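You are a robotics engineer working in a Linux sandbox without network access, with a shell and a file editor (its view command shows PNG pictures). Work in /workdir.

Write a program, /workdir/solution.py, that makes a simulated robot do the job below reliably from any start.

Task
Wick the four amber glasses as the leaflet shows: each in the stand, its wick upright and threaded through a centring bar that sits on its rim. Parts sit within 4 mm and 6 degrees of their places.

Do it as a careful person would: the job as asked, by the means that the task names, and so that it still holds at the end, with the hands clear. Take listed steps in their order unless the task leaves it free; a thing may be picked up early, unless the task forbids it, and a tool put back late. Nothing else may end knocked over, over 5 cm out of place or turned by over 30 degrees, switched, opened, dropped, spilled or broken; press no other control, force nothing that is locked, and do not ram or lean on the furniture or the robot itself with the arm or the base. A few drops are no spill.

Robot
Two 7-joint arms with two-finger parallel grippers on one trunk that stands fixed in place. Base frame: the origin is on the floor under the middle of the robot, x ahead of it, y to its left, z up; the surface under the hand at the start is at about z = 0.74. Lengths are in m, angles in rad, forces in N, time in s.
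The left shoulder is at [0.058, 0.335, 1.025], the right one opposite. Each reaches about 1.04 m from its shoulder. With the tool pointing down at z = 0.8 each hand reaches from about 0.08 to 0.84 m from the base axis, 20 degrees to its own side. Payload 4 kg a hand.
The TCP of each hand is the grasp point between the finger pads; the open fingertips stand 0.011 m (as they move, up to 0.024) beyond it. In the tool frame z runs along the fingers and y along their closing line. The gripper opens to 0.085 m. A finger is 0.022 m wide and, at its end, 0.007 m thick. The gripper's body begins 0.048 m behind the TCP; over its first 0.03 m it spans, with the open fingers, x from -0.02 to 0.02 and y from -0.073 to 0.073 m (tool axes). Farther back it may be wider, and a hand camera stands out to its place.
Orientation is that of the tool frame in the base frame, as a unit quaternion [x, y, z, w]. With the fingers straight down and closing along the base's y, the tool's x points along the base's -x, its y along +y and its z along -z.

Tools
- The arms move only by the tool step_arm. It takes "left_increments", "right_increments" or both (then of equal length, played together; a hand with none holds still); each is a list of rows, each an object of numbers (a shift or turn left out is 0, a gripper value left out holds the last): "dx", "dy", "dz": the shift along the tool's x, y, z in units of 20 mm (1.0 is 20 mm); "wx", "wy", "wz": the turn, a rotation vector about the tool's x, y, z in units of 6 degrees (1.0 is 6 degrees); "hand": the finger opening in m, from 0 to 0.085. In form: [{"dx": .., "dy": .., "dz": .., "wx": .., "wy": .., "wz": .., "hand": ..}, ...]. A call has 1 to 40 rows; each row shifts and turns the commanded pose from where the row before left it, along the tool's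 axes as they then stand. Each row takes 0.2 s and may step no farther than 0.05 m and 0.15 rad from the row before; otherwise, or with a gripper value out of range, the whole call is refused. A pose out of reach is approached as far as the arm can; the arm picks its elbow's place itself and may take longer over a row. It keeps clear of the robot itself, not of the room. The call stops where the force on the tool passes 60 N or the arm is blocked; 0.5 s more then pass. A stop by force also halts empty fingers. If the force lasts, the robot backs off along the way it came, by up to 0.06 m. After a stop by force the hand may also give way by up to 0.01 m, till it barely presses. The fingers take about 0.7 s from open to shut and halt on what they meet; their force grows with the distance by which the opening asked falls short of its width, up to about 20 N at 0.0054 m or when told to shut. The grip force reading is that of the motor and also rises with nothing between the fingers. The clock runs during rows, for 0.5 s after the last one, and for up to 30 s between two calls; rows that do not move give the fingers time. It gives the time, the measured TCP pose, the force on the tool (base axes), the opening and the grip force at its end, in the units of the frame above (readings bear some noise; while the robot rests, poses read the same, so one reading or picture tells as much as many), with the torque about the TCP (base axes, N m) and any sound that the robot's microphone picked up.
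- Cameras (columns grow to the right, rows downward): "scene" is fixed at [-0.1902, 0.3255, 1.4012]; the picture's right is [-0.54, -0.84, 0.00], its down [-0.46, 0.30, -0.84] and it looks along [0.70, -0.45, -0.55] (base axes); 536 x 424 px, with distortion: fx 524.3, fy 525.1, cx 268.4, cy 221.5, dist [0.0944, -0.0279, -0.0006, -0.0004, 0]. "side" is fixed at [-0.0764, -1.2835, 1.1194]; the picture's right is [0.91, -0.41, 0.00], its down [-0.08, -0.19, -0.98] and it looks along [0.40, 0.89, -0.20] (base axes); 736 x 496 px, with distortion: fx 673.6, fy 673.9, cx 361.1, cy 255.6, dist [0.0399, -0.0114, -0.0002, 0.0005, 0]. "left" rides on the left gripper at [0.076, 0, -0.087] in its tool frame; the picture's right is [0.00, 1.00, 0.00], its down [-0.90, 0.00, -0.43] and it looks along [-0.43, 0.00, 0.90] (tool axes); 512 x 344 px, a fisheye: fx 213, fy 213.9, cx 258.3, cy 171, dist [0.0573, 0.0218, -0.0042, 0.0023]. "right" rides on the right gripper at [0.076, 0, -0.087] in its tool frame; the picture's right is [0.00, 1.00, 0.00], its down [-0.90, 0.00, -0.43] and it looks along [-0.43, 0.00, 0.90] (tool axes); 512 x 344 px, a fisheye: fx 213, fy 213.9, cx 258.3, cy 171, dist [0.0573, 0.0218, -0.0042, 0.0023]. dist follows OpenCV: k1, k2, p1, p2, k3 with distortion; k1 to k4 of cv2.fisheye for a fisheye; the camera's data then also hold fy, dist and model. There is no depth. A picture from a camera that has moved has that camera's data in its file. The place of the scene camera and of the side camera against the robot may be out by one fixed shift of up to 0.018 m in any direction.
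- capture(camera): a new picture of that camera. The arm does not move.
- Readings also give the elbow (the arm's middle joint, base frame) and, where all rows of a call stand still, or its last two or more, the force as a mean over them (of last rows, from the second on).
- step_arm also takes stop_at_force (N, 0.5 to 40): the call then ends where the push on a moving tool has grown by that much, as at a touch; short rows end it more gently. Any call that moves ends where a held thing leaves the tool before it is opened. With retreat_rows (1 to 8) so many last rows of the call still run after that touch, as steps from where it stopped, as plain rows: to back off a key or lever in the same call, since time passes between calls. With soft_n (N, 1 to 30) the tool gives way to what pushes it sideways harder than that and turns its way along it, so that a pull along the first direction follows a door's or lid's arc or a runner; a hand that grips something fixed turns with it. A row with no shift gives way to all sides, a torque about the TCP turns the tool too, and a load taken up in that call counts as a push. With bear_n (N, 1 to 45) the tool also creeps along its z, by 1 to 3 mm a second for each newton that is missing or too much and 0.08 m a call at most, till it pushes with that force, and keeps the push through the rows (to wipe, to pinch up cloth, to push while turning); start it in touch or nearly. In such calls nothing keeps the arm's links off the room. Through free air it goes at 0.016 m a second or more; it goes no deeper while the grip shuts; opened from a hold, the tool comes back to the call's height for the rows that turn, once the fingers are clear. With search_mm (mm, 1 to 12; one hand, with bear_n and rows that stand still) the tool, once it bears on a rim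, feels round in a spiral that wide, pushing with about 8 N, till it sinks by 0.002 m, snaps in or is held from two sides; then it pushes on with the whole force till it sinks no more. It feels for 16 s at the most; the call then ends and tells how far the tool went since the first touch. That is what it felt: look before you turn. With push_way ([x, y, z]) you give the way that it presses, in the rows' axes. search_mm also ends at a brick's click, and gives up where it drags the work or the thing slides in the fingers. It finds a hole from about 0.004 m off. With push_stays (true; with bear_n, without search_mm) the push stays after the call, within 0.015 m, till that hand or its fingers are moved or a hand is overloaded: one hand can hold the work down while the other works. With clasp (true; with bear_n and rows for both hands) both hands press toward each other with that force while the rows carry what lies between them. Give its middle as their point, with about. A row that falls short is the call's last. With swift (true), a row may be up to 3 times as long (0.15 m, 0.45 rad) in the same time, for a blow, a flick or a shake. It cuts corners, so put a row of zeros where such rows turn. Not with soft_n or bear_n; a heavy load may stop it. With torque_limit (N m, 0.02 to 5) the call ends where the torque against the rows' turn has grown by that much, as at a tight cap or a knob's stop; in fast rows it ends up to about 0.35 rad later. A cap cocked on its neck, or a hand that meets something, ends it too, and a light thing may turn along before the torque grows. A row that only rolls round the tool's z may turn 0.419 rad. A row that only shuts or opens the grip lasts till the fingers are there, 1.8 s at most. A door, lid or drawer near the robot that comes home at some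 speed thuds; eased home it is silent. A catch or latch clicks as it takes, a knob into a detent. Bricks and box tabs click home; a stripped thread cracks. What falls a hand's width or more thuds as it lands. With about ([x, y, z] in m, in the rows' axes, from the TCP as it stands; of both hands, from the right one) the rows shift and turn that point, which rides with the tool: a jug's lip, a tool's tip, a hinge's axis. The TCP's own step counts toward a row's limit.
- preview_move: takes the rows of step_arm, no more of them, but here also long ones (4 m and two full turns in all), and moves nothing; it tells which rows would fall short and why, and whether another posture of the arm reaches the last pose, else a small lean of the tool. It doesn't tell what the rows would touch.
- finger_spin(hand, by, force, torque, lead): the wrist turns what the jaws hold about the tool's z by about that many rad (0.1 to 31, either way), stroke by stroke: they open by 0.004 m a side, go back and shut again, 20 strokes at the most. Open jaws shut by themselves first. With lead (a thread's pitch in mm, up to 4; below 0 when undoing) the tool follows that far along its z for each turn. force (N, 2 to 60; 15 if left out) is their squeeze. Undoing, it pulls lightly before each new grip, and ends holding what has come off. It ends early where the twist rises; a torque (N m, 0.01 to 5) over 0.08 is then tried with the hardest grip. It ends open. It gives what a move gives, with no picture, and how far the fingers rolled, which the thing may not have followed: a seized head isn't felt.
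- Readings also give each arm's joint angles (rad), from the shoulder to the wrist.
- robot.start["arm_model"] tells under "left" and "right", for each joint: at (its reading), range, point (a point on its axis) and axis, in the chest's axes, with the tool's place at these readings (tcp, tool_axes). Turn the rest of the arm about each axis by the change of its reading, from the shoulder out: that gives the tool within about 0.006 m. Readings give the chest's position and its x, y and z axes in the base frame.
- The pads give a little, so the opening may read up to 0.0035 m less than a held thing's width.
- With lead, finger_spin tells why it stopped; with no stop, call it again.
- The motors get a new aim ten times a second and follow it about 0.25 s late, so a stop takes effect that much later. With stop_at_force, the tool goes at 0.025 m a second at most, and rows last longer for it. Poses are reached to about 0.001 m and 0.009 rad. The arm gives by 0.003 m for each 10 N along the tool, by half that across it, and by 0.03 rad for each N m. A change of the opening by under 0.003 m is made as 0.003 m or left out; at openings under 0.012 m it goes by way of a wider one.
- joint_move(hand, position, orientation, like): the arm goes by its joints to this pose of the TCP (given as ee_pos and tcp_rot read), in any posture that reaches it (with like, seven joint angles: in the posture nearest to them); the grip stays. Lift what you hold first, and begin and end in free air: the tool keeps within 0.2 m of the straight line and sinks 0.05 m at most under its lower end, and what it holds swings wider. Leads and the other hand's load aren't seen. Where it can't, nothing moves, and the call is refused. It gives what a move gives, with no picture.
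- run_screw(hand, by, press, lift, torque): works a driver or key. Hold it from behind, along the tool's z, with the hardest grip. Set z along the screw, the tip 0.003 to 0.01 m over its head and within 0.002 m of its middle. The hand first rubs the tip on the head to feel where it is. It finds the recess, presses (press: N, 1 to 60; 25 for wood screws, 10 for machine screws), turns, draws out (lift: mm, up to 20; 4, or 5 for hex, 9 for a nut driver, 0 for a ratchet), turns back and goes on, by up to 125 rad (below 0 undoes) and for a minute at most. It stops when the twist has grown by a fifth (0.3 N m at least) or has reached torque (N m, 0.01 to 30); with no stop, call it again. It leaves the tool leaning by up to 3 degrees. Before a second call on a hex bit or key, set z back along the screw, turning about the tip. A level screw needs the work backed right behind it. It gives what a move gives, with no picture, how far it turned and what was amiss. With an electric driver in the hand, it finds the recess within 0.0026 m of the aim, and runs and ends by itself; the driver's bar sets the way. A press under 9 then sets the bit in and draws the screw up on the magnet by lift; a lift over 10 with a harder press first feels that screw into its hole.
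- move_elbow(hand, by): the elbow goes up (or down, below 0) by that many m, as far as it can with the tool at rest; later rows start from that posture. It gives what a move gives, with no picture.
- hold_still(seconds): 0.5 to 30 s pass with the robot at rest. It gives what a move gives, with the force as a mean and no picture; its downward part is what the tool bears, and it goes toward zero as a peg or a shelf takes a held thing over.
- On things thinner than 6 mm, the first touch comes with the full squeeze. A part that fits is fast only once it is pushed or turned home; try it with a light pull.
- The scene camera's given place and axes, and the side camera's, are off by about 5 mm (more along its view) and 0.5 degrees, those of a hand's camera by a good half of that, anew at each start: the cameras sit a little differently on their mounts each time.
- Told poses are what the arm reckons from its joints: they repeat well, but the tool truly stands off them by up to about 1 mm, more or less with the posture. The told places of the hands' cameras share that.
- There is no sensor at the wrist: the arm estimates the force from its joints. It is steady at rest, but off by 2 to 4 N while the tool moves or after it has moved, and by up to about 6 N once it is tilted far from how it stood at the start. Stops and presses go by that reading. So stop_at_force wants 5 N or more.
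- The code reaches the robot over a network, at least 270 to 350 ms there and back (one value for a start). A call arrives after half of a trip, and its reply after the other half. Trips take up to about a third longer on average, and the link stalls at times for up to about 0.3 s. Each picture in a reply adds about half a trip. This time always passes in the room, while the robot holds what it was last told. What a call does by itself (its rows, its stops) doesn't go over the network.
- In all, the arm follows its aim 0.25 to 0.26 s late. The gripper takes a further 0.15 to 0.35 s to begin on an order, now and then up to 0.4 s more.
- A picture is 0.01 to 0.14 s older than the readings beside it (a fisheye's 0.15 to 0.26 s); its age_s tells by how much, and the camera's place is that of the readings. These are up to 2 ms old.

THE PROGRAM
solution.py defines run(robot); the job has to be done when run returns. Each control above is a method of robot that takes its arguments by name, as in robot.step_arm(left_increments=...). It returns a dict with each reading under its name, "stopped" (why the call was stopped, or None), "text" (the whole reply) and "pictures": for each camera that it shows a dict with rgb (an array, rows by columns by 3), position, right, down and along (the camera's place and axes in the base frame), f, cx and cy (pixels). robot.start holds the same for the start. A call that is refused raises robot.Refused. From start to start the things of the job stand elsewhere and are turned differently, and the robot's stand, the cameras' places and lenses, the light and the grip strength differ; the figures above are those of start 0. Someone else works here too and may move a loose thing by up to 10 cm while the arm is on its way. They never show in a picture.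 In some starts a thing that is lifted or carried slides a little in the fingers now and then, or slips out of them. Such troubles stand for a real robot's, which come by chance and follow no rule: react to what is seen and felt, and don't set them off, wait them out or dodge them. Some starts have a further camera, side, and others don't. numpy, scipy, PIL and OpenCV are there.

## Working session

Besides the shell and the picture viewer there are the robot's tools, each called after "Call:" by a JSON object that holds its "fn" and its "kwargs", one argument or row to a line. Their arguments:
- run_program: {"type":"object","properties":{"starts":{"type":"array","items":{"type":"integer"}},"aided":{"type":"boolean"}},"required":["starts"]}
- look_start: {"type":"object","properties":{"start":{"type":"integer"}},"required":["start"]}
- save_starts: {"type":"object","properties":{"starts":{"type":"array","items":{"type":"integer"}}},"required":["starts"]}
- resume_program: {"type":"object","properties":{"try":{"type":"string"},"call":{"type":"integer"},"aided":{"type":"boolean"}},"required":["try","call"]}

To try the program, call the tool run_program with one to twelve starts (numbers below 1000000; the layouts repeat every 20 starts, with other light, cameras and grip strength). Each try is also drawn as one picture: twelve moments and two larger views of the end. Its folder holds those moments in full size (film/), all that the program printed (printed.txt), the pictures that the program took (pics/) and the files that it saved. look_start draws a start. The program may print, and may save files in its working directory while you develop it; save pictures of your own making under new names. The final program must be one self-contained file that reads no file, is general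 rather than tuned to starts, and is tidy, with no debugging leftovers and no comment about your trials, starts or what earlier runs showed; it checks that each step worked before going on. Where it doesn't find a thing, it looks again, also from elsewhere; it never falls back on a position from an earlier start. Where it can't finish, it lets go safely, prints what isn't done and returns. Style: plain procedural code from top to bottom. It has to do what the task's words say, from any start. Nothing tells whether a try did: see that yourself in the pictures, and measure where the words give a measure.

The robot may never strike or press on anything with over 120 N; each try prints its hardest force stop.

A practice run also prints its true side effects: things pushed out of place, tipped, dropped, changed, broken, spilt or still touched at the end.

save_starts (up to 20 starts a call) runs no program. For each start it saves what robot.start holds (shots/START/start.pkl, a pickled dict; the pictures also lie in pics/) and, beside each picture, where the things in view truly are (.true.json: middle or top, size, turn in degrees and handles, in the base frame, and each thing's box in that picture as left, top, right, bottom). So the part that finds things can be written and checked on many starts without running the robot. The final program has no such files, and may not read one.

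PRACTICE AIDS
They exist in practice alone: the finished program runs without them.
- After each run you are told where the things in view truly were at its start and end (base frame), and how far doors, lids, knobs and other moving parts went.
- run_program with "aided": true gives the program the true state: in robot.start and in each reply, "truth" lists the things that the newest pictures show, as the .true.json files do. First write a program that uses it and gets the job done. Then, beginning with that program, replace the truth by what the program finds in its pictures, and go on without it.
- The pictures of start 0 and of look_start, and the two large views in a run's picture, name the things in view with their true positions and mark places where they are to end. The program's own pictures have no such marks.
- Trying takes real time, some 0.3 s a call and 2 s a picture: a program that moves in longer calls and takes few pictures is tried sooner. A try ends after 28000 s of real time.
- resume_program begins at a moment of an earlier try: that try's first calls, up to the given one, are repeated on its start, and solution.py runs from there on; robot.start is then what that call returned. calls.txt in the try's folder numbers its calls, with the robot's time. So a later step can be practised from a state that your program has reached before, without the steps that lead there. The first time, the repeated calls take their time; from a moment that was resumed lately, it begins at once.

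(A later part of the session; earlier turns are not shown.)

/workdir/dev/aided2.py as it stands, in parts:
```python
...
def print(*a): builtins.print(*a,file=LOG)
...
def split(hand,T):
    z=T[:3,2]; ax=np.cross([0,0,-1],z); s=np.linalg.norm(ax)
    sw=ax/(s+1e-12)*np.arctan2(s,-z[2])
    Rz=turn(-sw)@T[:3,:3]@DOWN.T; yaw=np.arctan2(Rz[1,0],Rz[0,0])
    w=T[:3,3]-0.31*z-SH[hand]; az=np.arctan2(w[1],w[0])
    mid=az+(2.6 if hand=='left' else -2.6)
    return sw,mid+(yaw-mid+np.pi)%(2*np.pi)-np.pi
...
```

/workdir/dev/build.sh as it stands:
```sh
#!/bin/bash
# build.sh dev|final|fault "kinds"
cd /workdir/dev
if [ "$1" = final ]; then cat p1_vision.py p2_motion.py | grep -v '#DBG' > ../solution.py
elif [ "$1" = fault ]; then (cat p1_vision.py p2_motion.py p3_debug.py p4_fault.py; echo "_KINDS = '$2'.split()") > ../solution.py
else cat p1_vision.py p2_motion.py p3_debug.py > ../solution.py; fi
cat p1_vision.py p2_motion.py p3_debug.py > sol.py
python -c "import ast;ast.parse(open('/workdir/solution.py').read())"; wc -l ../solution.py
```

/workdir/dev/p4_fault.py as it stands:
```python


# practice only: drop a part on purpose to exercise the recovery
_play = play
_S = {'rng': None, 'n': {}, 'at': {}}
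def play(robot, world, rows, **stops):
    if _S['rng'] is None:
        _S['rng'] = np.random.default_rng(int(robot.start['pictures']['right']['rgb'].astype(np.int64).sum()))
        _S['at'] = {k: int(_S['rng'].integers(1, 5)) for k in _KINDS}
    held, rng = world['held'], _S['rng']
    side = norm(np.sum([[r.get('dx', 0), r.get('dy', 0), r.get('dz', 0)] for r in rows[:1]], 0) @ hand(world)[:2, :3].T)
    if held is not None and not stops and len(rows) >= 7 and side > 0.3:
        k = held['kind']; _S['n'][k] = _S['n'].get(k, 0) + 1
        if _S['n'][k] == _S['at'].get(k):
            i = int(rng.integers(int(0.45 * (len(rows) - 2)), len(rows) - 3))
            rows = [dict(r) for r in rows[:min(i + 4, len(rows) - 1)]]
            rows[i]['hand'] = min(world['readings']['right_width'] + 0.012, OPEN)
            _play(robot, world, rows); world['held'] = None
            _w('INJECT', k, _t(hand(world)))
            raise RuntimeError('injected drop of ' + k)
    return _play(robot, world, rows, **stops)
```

View /tmp/moved.png

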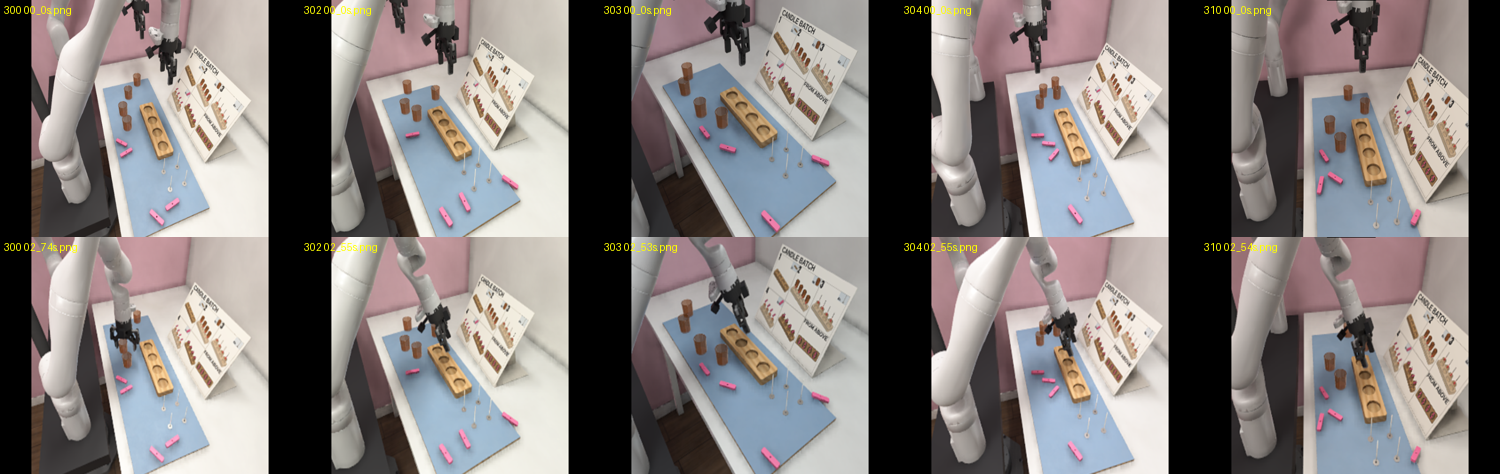

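Call:
{"fn": "run_program", "kwargs": {
  "starts": [312,313,314,315,316,317,318,319,333,338,339,331]
}}

```text
start 312: the program ran to its end; ended at 634 s after 263 calls; force stops 0; side effects: none; picture: runs/037_start312/film.png
truly, at the start (base frame, m): amber glass middle [0.328, 0.127, 0.777], turned -71.0 degrees; long wick middle [0.553, -0.335, 0.792], turned -90.0 degrees; centring bar middle [0.396, -0.023, 0.756], turned -52.0 degrees; amber glass middle [0.302, -0.03, 0.777], turned -171.0 degrees; long wick middle [0.553, -0.41, 0.792], turned -90.0 degrees; centring bar middle [0.389, -0.409, 0.756], turned -24.0 degrees; amber glass middle [0.498, 0.277, 0.777], turned -80.0 degrees; long wick middle [0.483, -0.335, 0.792], turned -90.0 degrees; centring bar middle [0.606, -0.348, 0.756], turned 97.0 degrees; amber glass middle [0.529, 0.11, 0.777], turned -90.0 degrees; long wick middle [0.483, -0.41, 0.792], turned -90.0 degrees; centring bar middle [0.313, -0.472, 0.756], turned -58.0 degrees; pouring stand middle [0.518, -0.12, 0.763], turned -90.0 degrees; blue work board middle [0.453, -0.12, 0.744], turned -90.0 degrees; candle batch leaflet middle [0.768, -0.139, 0.873], turned -78.0 degrees
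truly, at the end (base frame, m): amber glass middle [0.518, -0.08, 0.793], turned -26.0 degrees; long wick middle [0.517, -0.08, 0.814], turned -89.0 degrees; centring bar middle [0.517, -0.004, 0.822], turned 0.0 degrees; amber glass middle [0.517, -0.237, 0.793], turned -170.0 degrees; long wick middle [0.517, -0.237, 0.814], turned -90.0 degrees; centring bar middle [0.517, -0.08, 0.822], turned -180.0 degrees; amber glass middle [0.517, -0.003, 0.793], turned -80.0 degrees; long wick middle [0.518, -0.003, 0.814], turned -90.0 degrees; centring bar middle [0.518, -0.16, 0.822], turned 0.0 degrees; amber glass middle [0.517, -0.159, 0.793], turned -90.0 degrees; long wick middle [0.518, -0.159, 0.814], turned -90.0 degrees; centring bar middle [0.518, -0.236, 0.822], turned 0.0 degrees; pouring stand middle [0.518, -0.12, 0.763], turned -90.0 degrees; blue work board middle [0.453, -0.12, 0.744], turned -90.0 degrees; candle batch leaflet middle [0.768, -0.139, 0.873], turned -78.0 degrees
Not done: nothing

start 313: the program ran to its end; ended at 777 s after 326 calls; force stops 0; side effects: none; picture: runs/037_start313/film.png
truly, at the start (base frame, m): amber glass middle [0.492, 0.242, 0.774], turned -158.0 degrees; long wick middle [0.603, -0.385, 0.792], turned -90.0 degrees; centring bar middle [0.446, -0.511, 0.756], turned -167.0 degrees; amber glass middle [0.396, 0.041, 0.777], turned -4.0 degrees; long wick middle [0.603, -0.46, 0.792], turned -90.0 degrees; centring bar middle [0.353, -0.097, 0.753], turned 154.0 degrees; amber glass middle [0.558, 0.139, 0.777], turned 75.0 degrees; long wick middle [0.533, -0.385, 0.792], turned -90.0 degrees; centring bar middle [0.447, -0.455, 0.756], turned -44.0 degrees; amber glass middle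 [0.443, -0.042, 0.777], turned -33.0 degrees; long wick middle [0.533, -0.46, 0.792], turned -90.0 degrees; centring bar middle [0.653, -0.474, 0.756], turned -47.0 degrees; pouring stand middle [0.568, -0.17, 0.763], turned -90.0 degrees; blue work board middle [0.503, -0.17, 0.744], turned -90.0 degrees; candle batch leaflet middle [0.802, -0.204, 0.873], turned -92.0 degrees
truly, at the end (base frame, m): amber glass middle [0.569, -0.054, 0.793], turned -108.0 degrees; long wick middle [0.568, -0.13, 0.814], turned -90.0 degrees; centring bar middle [0.568, -0.129, 0.822], turned 179.0 degrees; amber glass middle [0.567, -0.21, 0.793], turned -5.0 degrees; long wick middle [0.568, -0.288, 0.814], turned -91.0 degrees; centring bar middle [0.568, -0.287, 0.822], turned 180.0 degrees; amber glass middle [0.568, -0.13, 0.793], turned 120.0 degrees; long wick middle [0.568, -0.053, 0.814], turned -90.0 degrees; centring bar middle [0.568, -0.053, 0.822], turned 0.0 degrees; amber glass middle [0.567, -0.288, 0.793], turned -38.0 degrees; long wick middle [0.567, -0.208, 0.814], turned -90.0 degrees; centring bar middle [0.567, -0.209, 0.822], turned -180.0 degrees; pouring stand middle [0.568, -0.17, 0.763], turned -90.0 degrees; blue work board middle [0.503, -0.17, 0.744], turned -90.0 degrees; candle batch leaflet middle [0.802, -0.204, 0.873], turned -92.0 degrees
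Looking again: stopped in row 6 (right hand): the held thing left the tool; the commanded pose is now the measured one
Not done: nothing

start 314: the program ran to its end; ended at 606 s after 259 calls; force stops 0; side effects: none; picture: runs/037_start314/film.png
truly, at the start (base frame, m): amber glass middle [0.382, -0.221, 0.777], turned -11.0 degrees; long wick middle [0.553, -0.385, 0.792], turned -90.0 degrees; centring bar middle [0.597, -0.339, 0.756], turned 87.0 degrees; amber glass middle [0.595, 0.144, 0.777], turned 130.0 degrees; long wick middle [0.553, -0.46, 0.792], turned -90.0 degrees; centring bar middle [0.334, -0.099, 0.756], turned 10.0 degrees; amber glass middle [0.42, 0.202, 0.777], turned 165.0 degrees; long wick middle [0.483, -0.385, 0.792], turned -90.0 degrees; centring bar middle [0.615, -0.509, 0.752], turned -41.0 degrees; amber glass middle [0.379, -0.035, 0.777], turned 46.0 degrees; long wick middle [0.483, -0.46, 0.792], turned -90.0 degrees; centring bar middle [0.531, -0.535, 0.756], turned -66.0 degrees; pouring stand middle [0.518, -0.17, 0.763], turned -90.0 degrees; blue work board middle [0.453, -0.17, 0.744], turned -90.0 degrees; candle batch leaflet middle [0.764, -0.154, 0.873], turned -97.0 degrees
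truly, at the end (base frame, m): amber glass middle [0.518, -0.286, 0.793], turned -11.0 degrees; long wick middle [0.517, -0.053, 0.814], turned -90.0 degrees; centring bar middle [0.518, -0.13, 0.822], turned 0.0 degrees; amber glass middle [0.517, -0.053, 0.793], turned 160.0 degrees; long wick middle [0.518, -0.208, 0.814], turned -90.0 degrees; centring bar middle [0.517, -0.053, 0.822], turned 0.0 degrees; amber glass middle [0.517, -0.13, 0.793], turned 120.0 degrees; long wick middle [0.517, -0.131, 0.814], turned -60.0 degrees; centring bar middle [0.52, -0.287, 0.822], turned -180.0 degrees; amber glass middle [0.518, -0.208, 0.793], turned 46.0 degrees; long wick middle [0.519, -0.287, 0.814], turned -75.0 degrees; centring bar middle [0.518, -0.208, 0.822], turned 180.0 degrees; pouring stand middle [0.518, -0.17, 0.763], turned -90.0 degrees; blue work board middle [0.453, -0.17, 0.744], turned -90.0 degrees; candle batch leaflet middle [0.764, -0.154, 0.873], turned -97.0 degrees
Not done: nothing

start 315: the program ran to its end; ended at 799 s after 331 calls; force stops 0; side effects: none; picture: runs/037_start315/film.png
truly, at the start (base frame, m): amber glass middle [0.556, 0.189, 0.777], turned 73.0 degrees; long wick middle [0.503, -0.385, 0.792], turned -90.0 degrees; centring bar middle [0.314, -0.033, 0.756], turned -65.0 degrees; amber glass middle [0.504, 0.105, 0.777], turned 127.0 degrees; long wick middle [0.503, -0.46, 0.792], turned -90.0 degrees; centring bar middle [0.332, -0.537, 0.756], turned 155.0 degrees; amber glass middle [0.384, -0.011, 0.777], turned 97.0 degrees; long wick middle [0.433, -0.385, 0.792], turned -90.0 degrees; centring bar middle [0.56, -0.527, 0.756], turned -75.0 degrees; amber glass middle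 [0.309, 0.1, 0.777], turned -102.0 degrees; long wick middle [0.433, -0.46, 0.792], turned -90.0 degrees; centring bar middle [0.248, -0.408, 0.756], turned 86.0 degrees; pouring stand middle [0.468, -0.17, 0.763], turned -90.0 degrees; blue work board middle [0.403, -0.17, 0.744], turned -90.0 degrees; candle batch leaflet middle [0.709, -0.089, 0.873], turned -97.0 degrees
truly, at the end (base frame, m): amber glass middle [0.468, -0.053, 0.793], turned -46.0 degrees; long wick middle [0.468, -0.131, 0.814], turned -60.0 degrees; centring bar middle [0.467, -0.053, 0.822], turned 180.0 degrees; amber glass middle [0.468, -0.208, 0.793], turned 128.0 degrees; long wick middle [0.467, -0.288, 0.814], turned -90.0 degrees; centring bar middle [0.467, -0.131, 0.822], turned 0.0 degrees; amber glass middle [0.467, -0.288, 0.793], turned 97.0 degrees; long wick middle [0.467, -0.053, 0.814], turned -90.0 degrees; centring bar middle [0.467, -0.209, 0.822], turned -180.0 degrees; amber glass middle [0.468, -0.131, 0.793], turned -145.0 degrees; long wick middle [0.468, -0.209, 0.814], turned -90.0 degrees; centring bar middle [0.467, -0.288, 0.822], turned 0.0 degrees; pouring stand middle [0.468, -0.17, 0.763], turned -90.0 degrees; blue work board middle [0.403, -0.17, 0.744], turned -90.0 degrees; candle batch leaflet middle [0.709, -0.089, 0.873], turned -97.0 degrees
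Looking again: a glass is not where it was seen
Looking again: stopped in row 4 (right hand): the held thing left the tool; the commanded pose is now the measured one
Not done: nothing

start 316: the program ran to its end; ended at 625 s after 260 calls; force stops 0; side effects: none; picture: runs/037_start316/film.png
truly, at the start (base frame, m): amber glass middle [0.319, 0.172, 0.777], turned -147.0 degrees; long wick middle [0.503, -0.385, 0.792], turned -90.0 degrees; centring bar middle [0.311, -0.089, 0.756], turned 50.0 degrees; amber glass middle [0.552, 0.122, 0.777], turned -112.0 degrees; long wick middle [0.503, -0.46, 0.792], turned -90.0 degrees; centring bar middle [0.315, -0.253, 0.756], turned -119.0 degrees; amber glass middle [0.278, -0.173, 0.777], turned 58.0 degrees; long wick middle [0.433, -0.385, 0.792], turned -90.0 degrees; centring bar middle [0.276, -0.468, 0.756], turned 96.0 degrees; amber glass middle [0.365, 0.038, 0.777], turned -38.0 degrees; long wick middle [0.433, -0.46, 0.792], turned -90.0 degrees; centring bar middle [0.303, -0.546, 0.756], turned -27.0 degrees; pouring stand middle [0.468, -0.17, 0.763], turned -90.0 degrees; blue work board middle [0.403, -0.17, 0.744], turned -90.0 degrees; candle batch leaflet middle [0.699, -0.144, 0.873], turned -91.0 degrees
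truly, at the end (base frame, m): amber glass middle [0.468, -0.132, 0.793], turned 168.0 degrees; long wick middle [0.47, -0.131, 0.814], turned -89.0 degrees; centring bar middle [0.468, -0.054, 0.822], turned -180.0 degrees; amber glass middle [0.468, -0.053, 0.793], turned -142.0 degrees; long wick middle [0.467, -0.209, 0.814], turned 46.0 degrees; centring bar middle [0.469, -0.131, 0.822], turned -179.0 degrees; amber glass middle [0.468, -0.286, 0.793], turned 48.0 degrees; long wick middle [0.468, -0.054, 0.814], turned -60.0 degrees; centring bar middle [0.467, -0.21, 0.822], turned 1.0 degrees; amber glass middle [0.469, -0.21, 0.793], turned -37.0 degrees; long wick middle [0.468, -0.285, 0.814], turned 40.0 degrees; centring bar middle [0.468, -0.286, 0.822], turned 0.0 degrees; pouring stand middle [0.468, -0.17, 0.763], turned -90.0 degrees; blue work board middle [0.403, -0.17, 0.744], turned -90.0 degrees; candle batch leaflet middle [0.699, -0.144, 0.873], turned -91.0 degrees
Not done: nothing

start 317: the program ran to its end; ended at 632 s after 259 calls; force stops 0; side effects: none; picture: runs/037_start317/film.png
truly, at the start (base frame, m): amber glass middle [0.519, 0.225, 0.777], turned 161.0 degrees; long wick middle [0.603, -0.385, 0.792], turned -90.0 degrees; centring bar middle [0.412, -0.475, 0.756], turned -7.0 degrees; amber glass middle [0.481, -0.094, 0.777], turned -88.0 degrees; long wick middle [0.603, -0.46, 0.792], turned -90.0 degrees; centring bar middle [0.411, -0.372, 0.756], turned -22.0 degrees; amber glass middle [0.416, 0.17, 0.777], turned -84.0 degrees; long wick middle [0.533, -0.385, 0.792], turned -90.0 degrees; centring bar middle [0.472, -0.217, 0.756], turned 132.0 degrees; amber glass middle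 [0.362, -0.042, 0.777], turned -4.0 degrees; long wick middle [0.533, -0.46, 0.792], turned -90.0 degrees; centring bar middle [0.445, -0.432, 0.756], turned -19.0 degrees; pouring stand middle [0.568, -0.17, 0.763], turned -90.0 degrees; blue work board middle [0.503, -0.17, 0.744], turned -90.0 degrees; candle batch leaflet middle [0.807, -0.168, 0.873], turned -95.0 degrees
truly, at the end (base frame, m): amber glass middle [0.568, -0.053, 0.793], turned 160.0 degrees; long wick middle [0.568, -0.052, 0.814], turned -90.0 degrees; centring bar middle [0.566, -0.287, 0.822], turned -180.0 degrees; amber glass middle [0.566, -0.287, 0.793], turned -88.0 degrees; long wick middle [0.568, -0.209, 0.814], turned -91.0 degrees; centring bar middle [0.569, -0.131, 0.822], turned 0.0 degrees; amber glass middle [0.568, -0.132, 0.793], turned -129.0 degrees; long wick middle [0.569, -0.13, 0.814], turned -91.0 degrees; centring bar middle [0.569, -0.052, 0.822], turned 180.0 degrees; amber glass middle [0.567, -0.208, 0.793], turned -5.0 degrees; long wick middle [0.565, -0.287, 0.814], turned -90.0 degrees; centring bar middle [0.568, -0.208, 0.822], turned 0.0 degrees; pouring stand middle [0.568, -0.17, 0.763], turned -90.0 degrees; blue work board middle [0.503, -0.17, 0.744], turned -90.0 degrees; candle batch leaflet middle [0.807, -0.168, 0.873], turned -95.0 degrees
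Not done: nothing

start 318: the program ran to its end; ended at 737 s after 312 calls; force stops 0; side effects: none; picture: runs/037_start318/film.png
truly, at the start (base frame, m): amber glass middle [0.356, 0.141, 0.777], turned -37.0 degrees; long wick middle [0.503, -0.385, 0.792], turned -90.0 degrees; centring bar middle [0.246, -0.202, 0.756], turned -110.0 degrees; amber glass middle [0.287, -0.013, 0.777], turned -103.0 degrees; long wick middle [0.503, -0.46, 0.792], turned -90.0 degrees; centring bar middle [0.32, -0.546, 0.756], turned 88.0 degrees; amber glass middle [0.455, 0.058, 0.777], turned 1.0 degrees; long wick middle [0.433, -0.385, 0.792], turned -90.0 degrees; centring bar middle [0.431, -0.535, 0.756], turned 101.0 degrees; amber glass middle [0.486, 0.214, 0.777], turned 48.0 degrees; long wick middle [0.433, -0.46, 0.792], turned -90.0 degrees; centring bar middle [0.592, -0.433, 0.747], turned 102.0 degrees; pouring stand middle [0.468, -0.17, 0.763], turned -90.0 degrees; candle batch leaflet middle [0.721, -0.162, 0.873], turned -99.0 degrees; blue work board middle [0.403, -0.17, 0.744], turned -90.0 degrees
truly, at the end (base frame, m): amber glass middle [0.468, -0.131, 0.793], turned -82.0 degrees; long wick middle [0.468, -0.131, 0.814], turned -90.0 degrees; centring bar middle [0.469, -0.052, 0.822], turned 178.0 degrees; amber glass middle [0.468, -0.286, 0.793], turned -165.0 degrees; long wick middle [0.468, -0.209, 0.814], turned -90.0 degrees; centring bar middle [0.469, -0.209, 0.822], turned 0.0 degrees; amber glass middle [0.467, -0.209, 0.793], turned -36.0 degrees; long wick middle [0.469, -0.052, 0.814], turned -62.0 degrees; centring bar middle [0.468, -0.131, 0.822], turned -180.0 degrees; amber glass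 middle [0.468, -0.052, 0.793], turned 1.0 degrees; long wick middle [0.469, -0.286, 0.814], turned -89.0 degrees; centring bar middle [0.469, -0.286, 0.822], turned -179.0 degrees; pouring stand middle [0.468, -0.17, 0.763], turned -90.0 degrees; blue work board middle [0.403, -0.17, 0.744], turned -90.0 degrees; candle batch leaflet middle [0.721, -0.162, 0.873], turned -99.0 degrees
Looking again: stopped in row 18 (right hand): the held thing left the tool; the commanded pose is now the measured one
Not done: nothing

start 319: the program ran to its end; ended at 735 s after 305 calls; force stops 0; side effects: none; picture: runs/037_start319/film.png
truly, at the start (base frame, m): amber glass middle [0.539, 0.092, 0.777], turned -72.0 degrees; long wick middle [0.503, -0.385, 0.792], turned -90.0 degrees; centring bar middle [0.206, -0.343, 0.747], turned 103.0 degrees; amber glass middle [0.332, -0.162, 0.777], turned -75.0 degrees; long wick middle [0.503, -0.46, 0.792], turned -90.0 degrees; centring bar middle [0.249, -0.077, 0.756], turned 100.0 degrees; amber glass middle [0.485, 0.204, 0.777], turned -93.0 degrees; long wick middle [0.433, -0.385, 0.792], turned -90.0 degrees; centring bar middle [0.371, -0.258, 0.756], turned -157.0 degrees; amber glass middle [0.337, 0.097, 0.777], turned -158.0 degrees; long wick middle [0.433, -0.46, 0.792], turned -90.0 degrees; centring bar middle [0.26, -0.524, 0.756], turned -87.0 degrees; pouring stand middle [0.468, -0.17, 0.763], turned -90.0 degrees; blue work board middle [0.403, -0.17, 0.744], turned -90.0 degrees; candle batch leaflet middle [0.704, -0.174, 0.873], turned -87.0 degrees
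truly, at the end (base frame, m): amber glass middle [0.467, -0.209, 0.793], turned -72.0 degrees; long wick middle [0.467, -0.129, 0.814], turned -90.0 degrees; centring bar middle [0.469, -0.287, 0.822], turned -180.0 degrees; amber glass middle [0.468, -0.287, 0.793], turned -75.0 degrees; long wick middle [0.469, -0.287, 0.814], turned -105.0 degrees; centring bar middle [0.468, -0.053, 0.822], turned 0.0 degrees; amber glass middle [0.468, -0.053, 0.793], turned -129.0 degrees; long wick middle [0.467, -0.053, 0.814], turned -90.0 degrees; centring bar middle [0.467, -0.13, 0.822], turned 180.0 degrees; amber glass middle [0.468, -0.13, 0.793], turned 157.0 degrees; long wick middle [0.468, -0.209, 0.814], turned -90.0 degrees; centring bar middle [0.469, -0.209, 0.822], turned 0.0 degrees; pouring stand middle [0.468, -0.17, 0.763], turned -90.0 degrees; blue work board middle [0.403, -0.17, 0.744], turned -90.0 degrees; candle batch leaflet middle [0.704, -0.174, 0.873], turned -87.0 degrees
Looking again: a glass is not where it was seen
Not done: nothing

start 333: the program ran to its end; ended at 692 s after 300 calls; force stops 0; side effects: none; picture: runs/037_start333/film.png
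truly, at the start (base frame, m): amber glass middle [0.492, 0.242, 0.774], turned -158.0 degrees; long wick middle [0.603, -0.385, 0.792], turned -90.0 degrees; centring bar middle [0.446, -0.511, 0.756], turned -167.0 degrees; amber glass middle [0.396, 0.041, 0.777], turned -4.0 degrees; long wick middle [0.603, -0.46, 0.792], turned -90.0 degrees; centring bar middle [0.353, -0.097, 0.753], turned 154.0 degrees; amber glass middle [0.558, 0.139, 0.777], turned 75.0 degrees; long wick middle [0.533, -0.385, 0.792], turned -90.0 degrees; centring bar middle [0.447, -0.455, 0.756], turned -44.0 degrees; amber glass middle [0.443, -0.042, 0.777], turned -33.0 degrees; long wick middle [0.533, -0.46, 0.792], turned -90.0 degrees; centring bar middle [0.653, -0.474, 0.756], turned -47.0 degrees; blue work board middle [0.503, -0.17, 0.744], turned -90.0 degrees; pouring stand middle [0.568, -0.17, 0.763], turned -90.0 degrees; candle batch leaflet middle [0.802, -0.204, 0.873], turned -92.0 degrees
truly, at the end (base frame, m): amber glass middle [0.568, -0.054, 0.793], turned -98.0 degrees; long wick middle [0.569, -0.053, 0.814], turned -104.0 degrees; centring bar middle [0.569, -0.287, 0.822], turned -180.0 degrees; amber glass middle [0.567, -0.209, 0.793], turned -4.0 degrees; long wick middle [0.568, -0.209, 0.814], turned -92.0 degrees; centring bar middle [0.569, -0.053, 0.822], turned -180.0 degrees; amber glass middle [0.568, -0.131, 0.793], turned 31.0 degrees; long wick middle [0.568, -0.13, 0.814], turned -60.0 degrees; centring bar middle [0.568, -0.131, 0.822], turned 0.0 degrees; amber glass middle [0.569, -0.287, 0.793], turned -37.0 degrees; long wick middle [0.569, -0.287, 0.814], turned -90.0 degrees; centring bar middle [0.568, -0.209, 0.822],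 turned -180.0 degrees; pouring stand middle [0.568, -0.17, 0.763], turned -90.0 degrees; blue work board middle [0.503, -0.17, 0.744], turned -90.0 degrees; candle batch leaflet middle [0.802, -0.204, 0.873], turned -92.0 degrees
Looking again: stopped in row 6 (right hand): the held thing left the tool; the commanded pose is now the measured one
Not done: nothing

start 338: the program ran to its end; ended at 2157 s after 898 calls; force stops 0; side effects: none; picture: runs/037_start338/film.png
truly, at the start (base frame, m): amber glass middle [0.356, 0.141, 0.777], turned -37.0 degrees; long wick middle [0.503, -0.385, 0.792], turned -90.0 degrees; centring bar middle [0.246, -0.202, 0.756], turned -110.0 degrees; amber glass middle [0.287, -0.013, 0.777], turned -103.0 degrees; long wick middle [0.503, -0.46, 0.792], turned -90.0 degrees; centring bar middle [0.32, -0.546, 0.756], turned 88.0 degrees; amber glass middle [0.455, 0.058, 0.777], turned 1.0 degrees; long wick middle [0.433, -0.385, 0.792], turned -90.0 degrees; centring bar middle [0.431, -0.535, 0.756], turned 101.0 degrees; amber glass middle [0.486, 0.214, 0.777], turned 48.0 degrees; long wick middle [0.433, -0.46, 0.792], turned -90.0 degrees; centring bar middle [0.592, -0.433, 0.747], turned 102.0 degrees; pouring stand middle [0.468, -0.17, 0.763], turned -90.0 degrees; blue work board middle [0.403, -0.17, 0.744], turned -90.0 degrees; candle batch leaflet middle [0.721, -0.162, 0.873], turned -99.0 degrees
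truly, at the end (base frame, m): amber glass middle [0.468, -0.134, 0.793], turned 8.0 degrees; long wick middle [0.468, -0.135, 0.814], turned -66.0 degrees; centring bar middle [0.47, -0.057, 0.822], turned -180.0 degrees; amber glass middle [0.466, -0.29, 0.793], turned -85.0 degrees; long wick middle [0.322, -0.007, 0.792], turned -131.0 degrees; centring bar middle [0.467, -0.212, 0.822], turned -1.0 degrees; amber glass middle [0.466, -0.211, 0.793], turned 0.0 degrees; long wick middle [0.47, -0.057, 0.814], turned -114.0 degrees; centring bar middle [0.468, -0.134, 0.822], turned -180.0 degrees; amber glass middle [0.469, -0.056, 0.793], turned 92.0 degrees; long wick middle [0.466, -0.211, 0.814], turned -90.0 degrees; centring bar middle [0.461, -0.447, 0.756], turned 60.0 degrees; pouring stand middle [0.468, -0.173, 0.763], turned -90.0 degrees; blue work board middle [0.403, -0.17, 0.744], turned -90.0 degrees; candle batch leaflet middle [0.721, -0.162, 0.873], turned -99.0 degrees
Looking again: the stand is not where it was seen
Looking again: the stand is not where it was seen
Looking again: the stand is not where it was seen
Looking again: the stand is not where it was seen
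Looking again: the stand is not where it was seen
Looking again: the stand is not where it was seen
Looking again: the stand is not where it was seen
Looking again: the stand is not where it was seen
Looking again: stopped in row 5 (right hand): the held thing left the tool; the commanded pose is now the measured one
Looking again: the stand is not where it was seen
Looking again: a wick is not where it was seen
Looking again: a wick is not where it was seen
Looking again: the fingers met something on the way to a bar
Looking again: the fingers met something on the way to a bar
Looking again: the fingers met something on the way to a bar
Looking again: the stand is not where it was seen
Not done: wick in pocket 1, bar in pocket 1

start 339: the program ran to its end; ended at 803 s after 336 calls; force stops 0; side effects: none; picture: runs/037_start339/film.png
truly, at the start (base frame, m): amber glass middle [0.539, 0.092, 0.777], turned -72.0 degrees; long wick middle [0.503, -0.385, 0.792], turned -90.0 degrees; centring bar middle [0.206, -0.343, 0.747], turned 103.0 degrees; amber glass middle [0.332, -0.162, 0.777], turned -75.0 degrees; long wick middle [0.503, -0.46, 0.792], turned -90.0 degrees; centring bar middle [0.249, -0.077, 0.756], turned 100.0 degrees; amber glass middle [0.485, 0.204, 0.777], turned -93.0 degrees; long wick middle [0.433, -0.385, 0.792], turned -90.0 degrees; centring bar middle [0.371, -0.258, 0.756], turned -157.0 degrees; amber glass middle [0.337, 0.097, 0.777], turned -158.0 degrees; long wick middle [0.433, -0.46, 0.792], turned -90.0 degrees; centring bar middle [0.26, -0.524, 0.756], turned -87.0 degrees; pouring stand middle [0.468, -0.17, 0.763], turned -90.0 degrees; candle batch leaflet middle [0.704, -0.174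, 0.873], turned -87.0 degrees; blue work board middle [0.403, -0.17, 0.744], turned -90.0 degrees
truly, at the end (base frame, m): amber glass middle [0.469, -0.209, 0.793], turned -72.0 degrees; long wick middle [0.469, -0.131, 0.814], turned -90.0 degrees; centring bar middle [0.467, -0.209, 0.822], turned 180.0 degrees; amber glass middle [0.468, -0.286, 0.793], turned -45.0 degrees; long wick middle [0.468, -0.209, 0.814], turned -90.0 degrees; centring bar middle [0.468, -0.053, 0.822], turned 0.0 degrees; amber glass middle [0.468, -0.053, 0.793], turned -143.0 degrees; long wick middle [0.467, -0.053, 0.814], turned -90.0 degrees; centring bar middle [0.467, -0.287, 0.822], turned 0.0 degrees; amber glass middle [0.468, -0.131, 0.793], turned 157.0 degrees; long wick middle [0.468, -0.287, 0.814], turned -90.0 degrees; centring bar middle [0.468, -0.131, 0.822], turned 180.0 degrees; pouring stand middle [0.468, -0.17, 0.763], turned -90.0 degrees; blue work board middle [0.403, -0.17, 0.744], turned -90.0 degrees; candle batch leaflet middle [0.704, -0.174, 0.873], turned -87.0 degrees
Looking again: stopped in row 5 (right hand): the held thing left the tool; the commanded pose is now the measured one
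Not done: nothing

start 331: the program ran to its end; ended at 611 s after 260 calls; force stops 0; side effects: none; picture: runs/037_start331/film.png
truly, at the start (base frame, m): amber glass middle [0.612, 0.108, 0.777], turned -77.0 degrees; long wick middle [0.603, -0.335, 0.792], turned -90.0 degrees; centring bar middle [0.442, 0.005, 0.756], turned -91.0 degrees; amber glass middle [0.349, -0.015, 0.777], turned -129.0 degrees; long wick middle [0.603, -0.41, 0.792], turned -90.0 degrees; centring bar middle [0.376, -0.472, 0.756], turned 0.0 degrees; amber glass middle [0.482, 0.268, 0.777], turned 133.0 degrees; long wick middle [0.533, -0.335, 0.792], turned -90.0 degrees; centring bar middle [0.395, -0.165, 0.756], turned -16.0 degrees; amber glass middle [0.449, 0.176, 0.777], turned -17.0 degrees; long wick middle [0.533, -0.41, 0.792], turned -90.0 degrees; centring bar middle [0.608, -0.508, 0.756], turned 121.0 degrees; pouring stand middle [0.568, -0.12, 0.763], turned -90.0 degrees; blue work board middle [0.503, -0.12, 0.744], turned -90.0 degrees; candle batch leaflet middle [0.805, -0.149, 0.873], turned -82.0 degrees
truly, at the end (base frame, m): amber glass middle [0.567, -0.082, 0.793], turned -46.0 degrees; long wick middle [0.568, -0.003, 0.814], turned -90.0 degrees; centring bar middle [0.568, -0.003, 0.822], turned -180.0 degrees; amber glass middle [0.569, -0.236, 0.793], turned -129.0 degrees; long wick middle [0.57, -0.237, 0.814], turned -90.0 degrees; centring bar middle [0.57, -0.236, 0.822], turned -180.0 degrees; amber glass middle [0.568, -0.004, 0.793], turned 134.0 degrees; long wick middle [0.568, -0.082, 0.814], turned -90.0 degrees; centring bar middle [0.569, -0.082, 0.822], turned 0.0 degrees; amber glass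 middle [0.567, -0.159, 0.793], turned -16.0 degrees; long wick middle [0.568, -0.159, 0.814], turned -90.0 degrees; centring bar middle [0.568, -0.159, 0.822], turned 0.0 degrees; pouring stand middle [0.568, -0.12, 0.763], turned -90.0 degrees; blue work board middle [0.503, -0.12, 0.744], turned -90.0 degrees; candle batch leaflet middle [0.805, -0.149, 0.873], turned -82.0 degrees
Not done: nothing
```

```bash
cd /workdir; python - <<'E'
L=[l.split() for l in open('runs/037_start338/calls.txt')]
s=''.join({'capture':'C','step_arm':'s'}.get(l[3],'J') for l in L if len(l)>3)
for i in range(0,len(s),100): print(i+1,s[i:i+100])
E
cd dev; ./build.sh dev
```

```text
1 JJsCsCsCsCsCsCsCsCsCsCsCsCsCsssssCsssssCsCsCsCsssssCsssssCsCsCsCsssssCsssssCsCsCsCsssssCsssssCsCsssC
101 sCsCsCsCsCsCsCsCsCsCsCsCsssCsCsCsCsCsCsCsCsCsCsCsCsCsssCsCsCsCsCsCsCsCsCsCsCsCsCsssCsCsCsCsCsCsCsCsC
201 sCsCsCsCsCsCsCsCsCsCsCsCssssssCssssssCsCsCsCsssssCsssssCsCsCsCsssssCsssssCsCsCsCssssssCsssssCsCsCsCs
301 ssssCsssssCsCsCsCsssssCsssssCsCsCsCsssssCssCssssssssCsCsssCsCsCsCsCsCsCssCsCssCsCsCsCsssCsCsCsCsCsCs
401 CssCsCssCsCsCsCsCsCsCsCsCsCsCsCssssssssssCsCsssssCsssssCsCsssCsCsCsCsCsCsCssCsCssCsCsCsCsssCsCsCsCsC
501 sCsCssCsCssCsCsCsCsCsCsCsCsCsCsCsCsCsCsCsCsCsCsssssssCsCsCsCsCsCsCsCsCsCsCsCsCsCsssCsCsCsCsCsCsCsCsC
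601 ssCsCsCsCsCsCsCsCsCsCsCsCsCsCsssssCsssssCsCsCsCsCsCsssCsCsCsCsCsCsCsCsCsCsCsCsCsCsCsCsCsCsssCsCsCsCs
701 CsCsCsCsCsCsCsCsCsCsCsCssssssCsCsCsCsCsCsCsCsCsCsCsCsCsCsCsCsCsCssssssCsCsCsCsCsCsCsCsCsCsCsCsCsCsCs
801 CsCsCssssssCsCsCsCsCsCsCsCsCsCsCsCsCsCsCsCsCsCsssssssssssCsCsssssssssssCsCsCsCsCsCsssssCsssssCsCss
1278 ../solution.py
```

View /workdir/runs/037_start338/film.png

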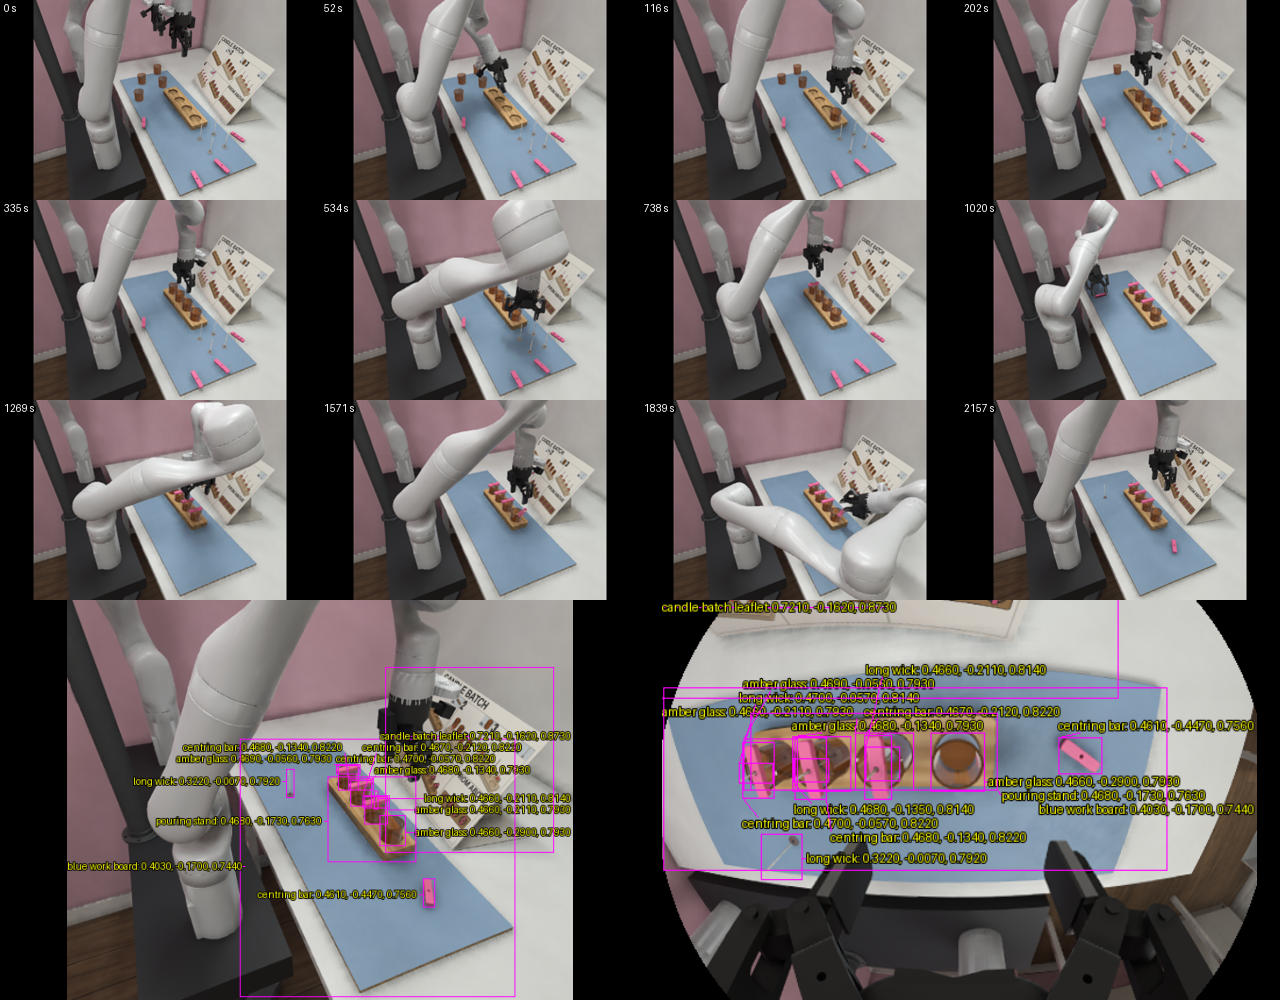

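```bash
cd /workdir && ls runs | tail -15 && cat runs/037_start338/printed.txt | head -80 && wc -l dev/p1_vision.py dev/p2_motion.py dev/p3_debug.py
```

```text
036_start309
036_start310
036_start311
037_start312
037_start313
037_start314
037_start315
037_start316
037_start317
037_start318
037_start319
037_start331
037_start333
037_start338
037_start339
Looking again: the stand is not where it was seen
Looking again: the stand is not where it was seen
Looking again: the stand is not where it was seen
Looking again: the stand is not where it was seen
Looking again: the stand is not where it was seen
Looking again: the stand is not where it was seen
Looking again: the stand is not where it was seen
Looking again: the stand is not where it was seen
Looking again: stopped in row 5 (right hand): the held thing left the tool; the commanded pose is now the measured one
Looking again: the stand is not where it was seen
Looking again: a wick is not where it was seen
Looking again: a wick is not where it was seen
Looking again: the fingers met something on the way to a bar
Looking again: the fingers met something on the way to a bar
Looking again: the fingers met something on the way to a bar
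Looking again: the stand is not where it was seen
Not done: wick in pocket 1, bar in pocket 1
  502 dev/p1_vision.py
  706 dev/p2_motion.py
   70 dev/p3_debug.py
 1278 total
```

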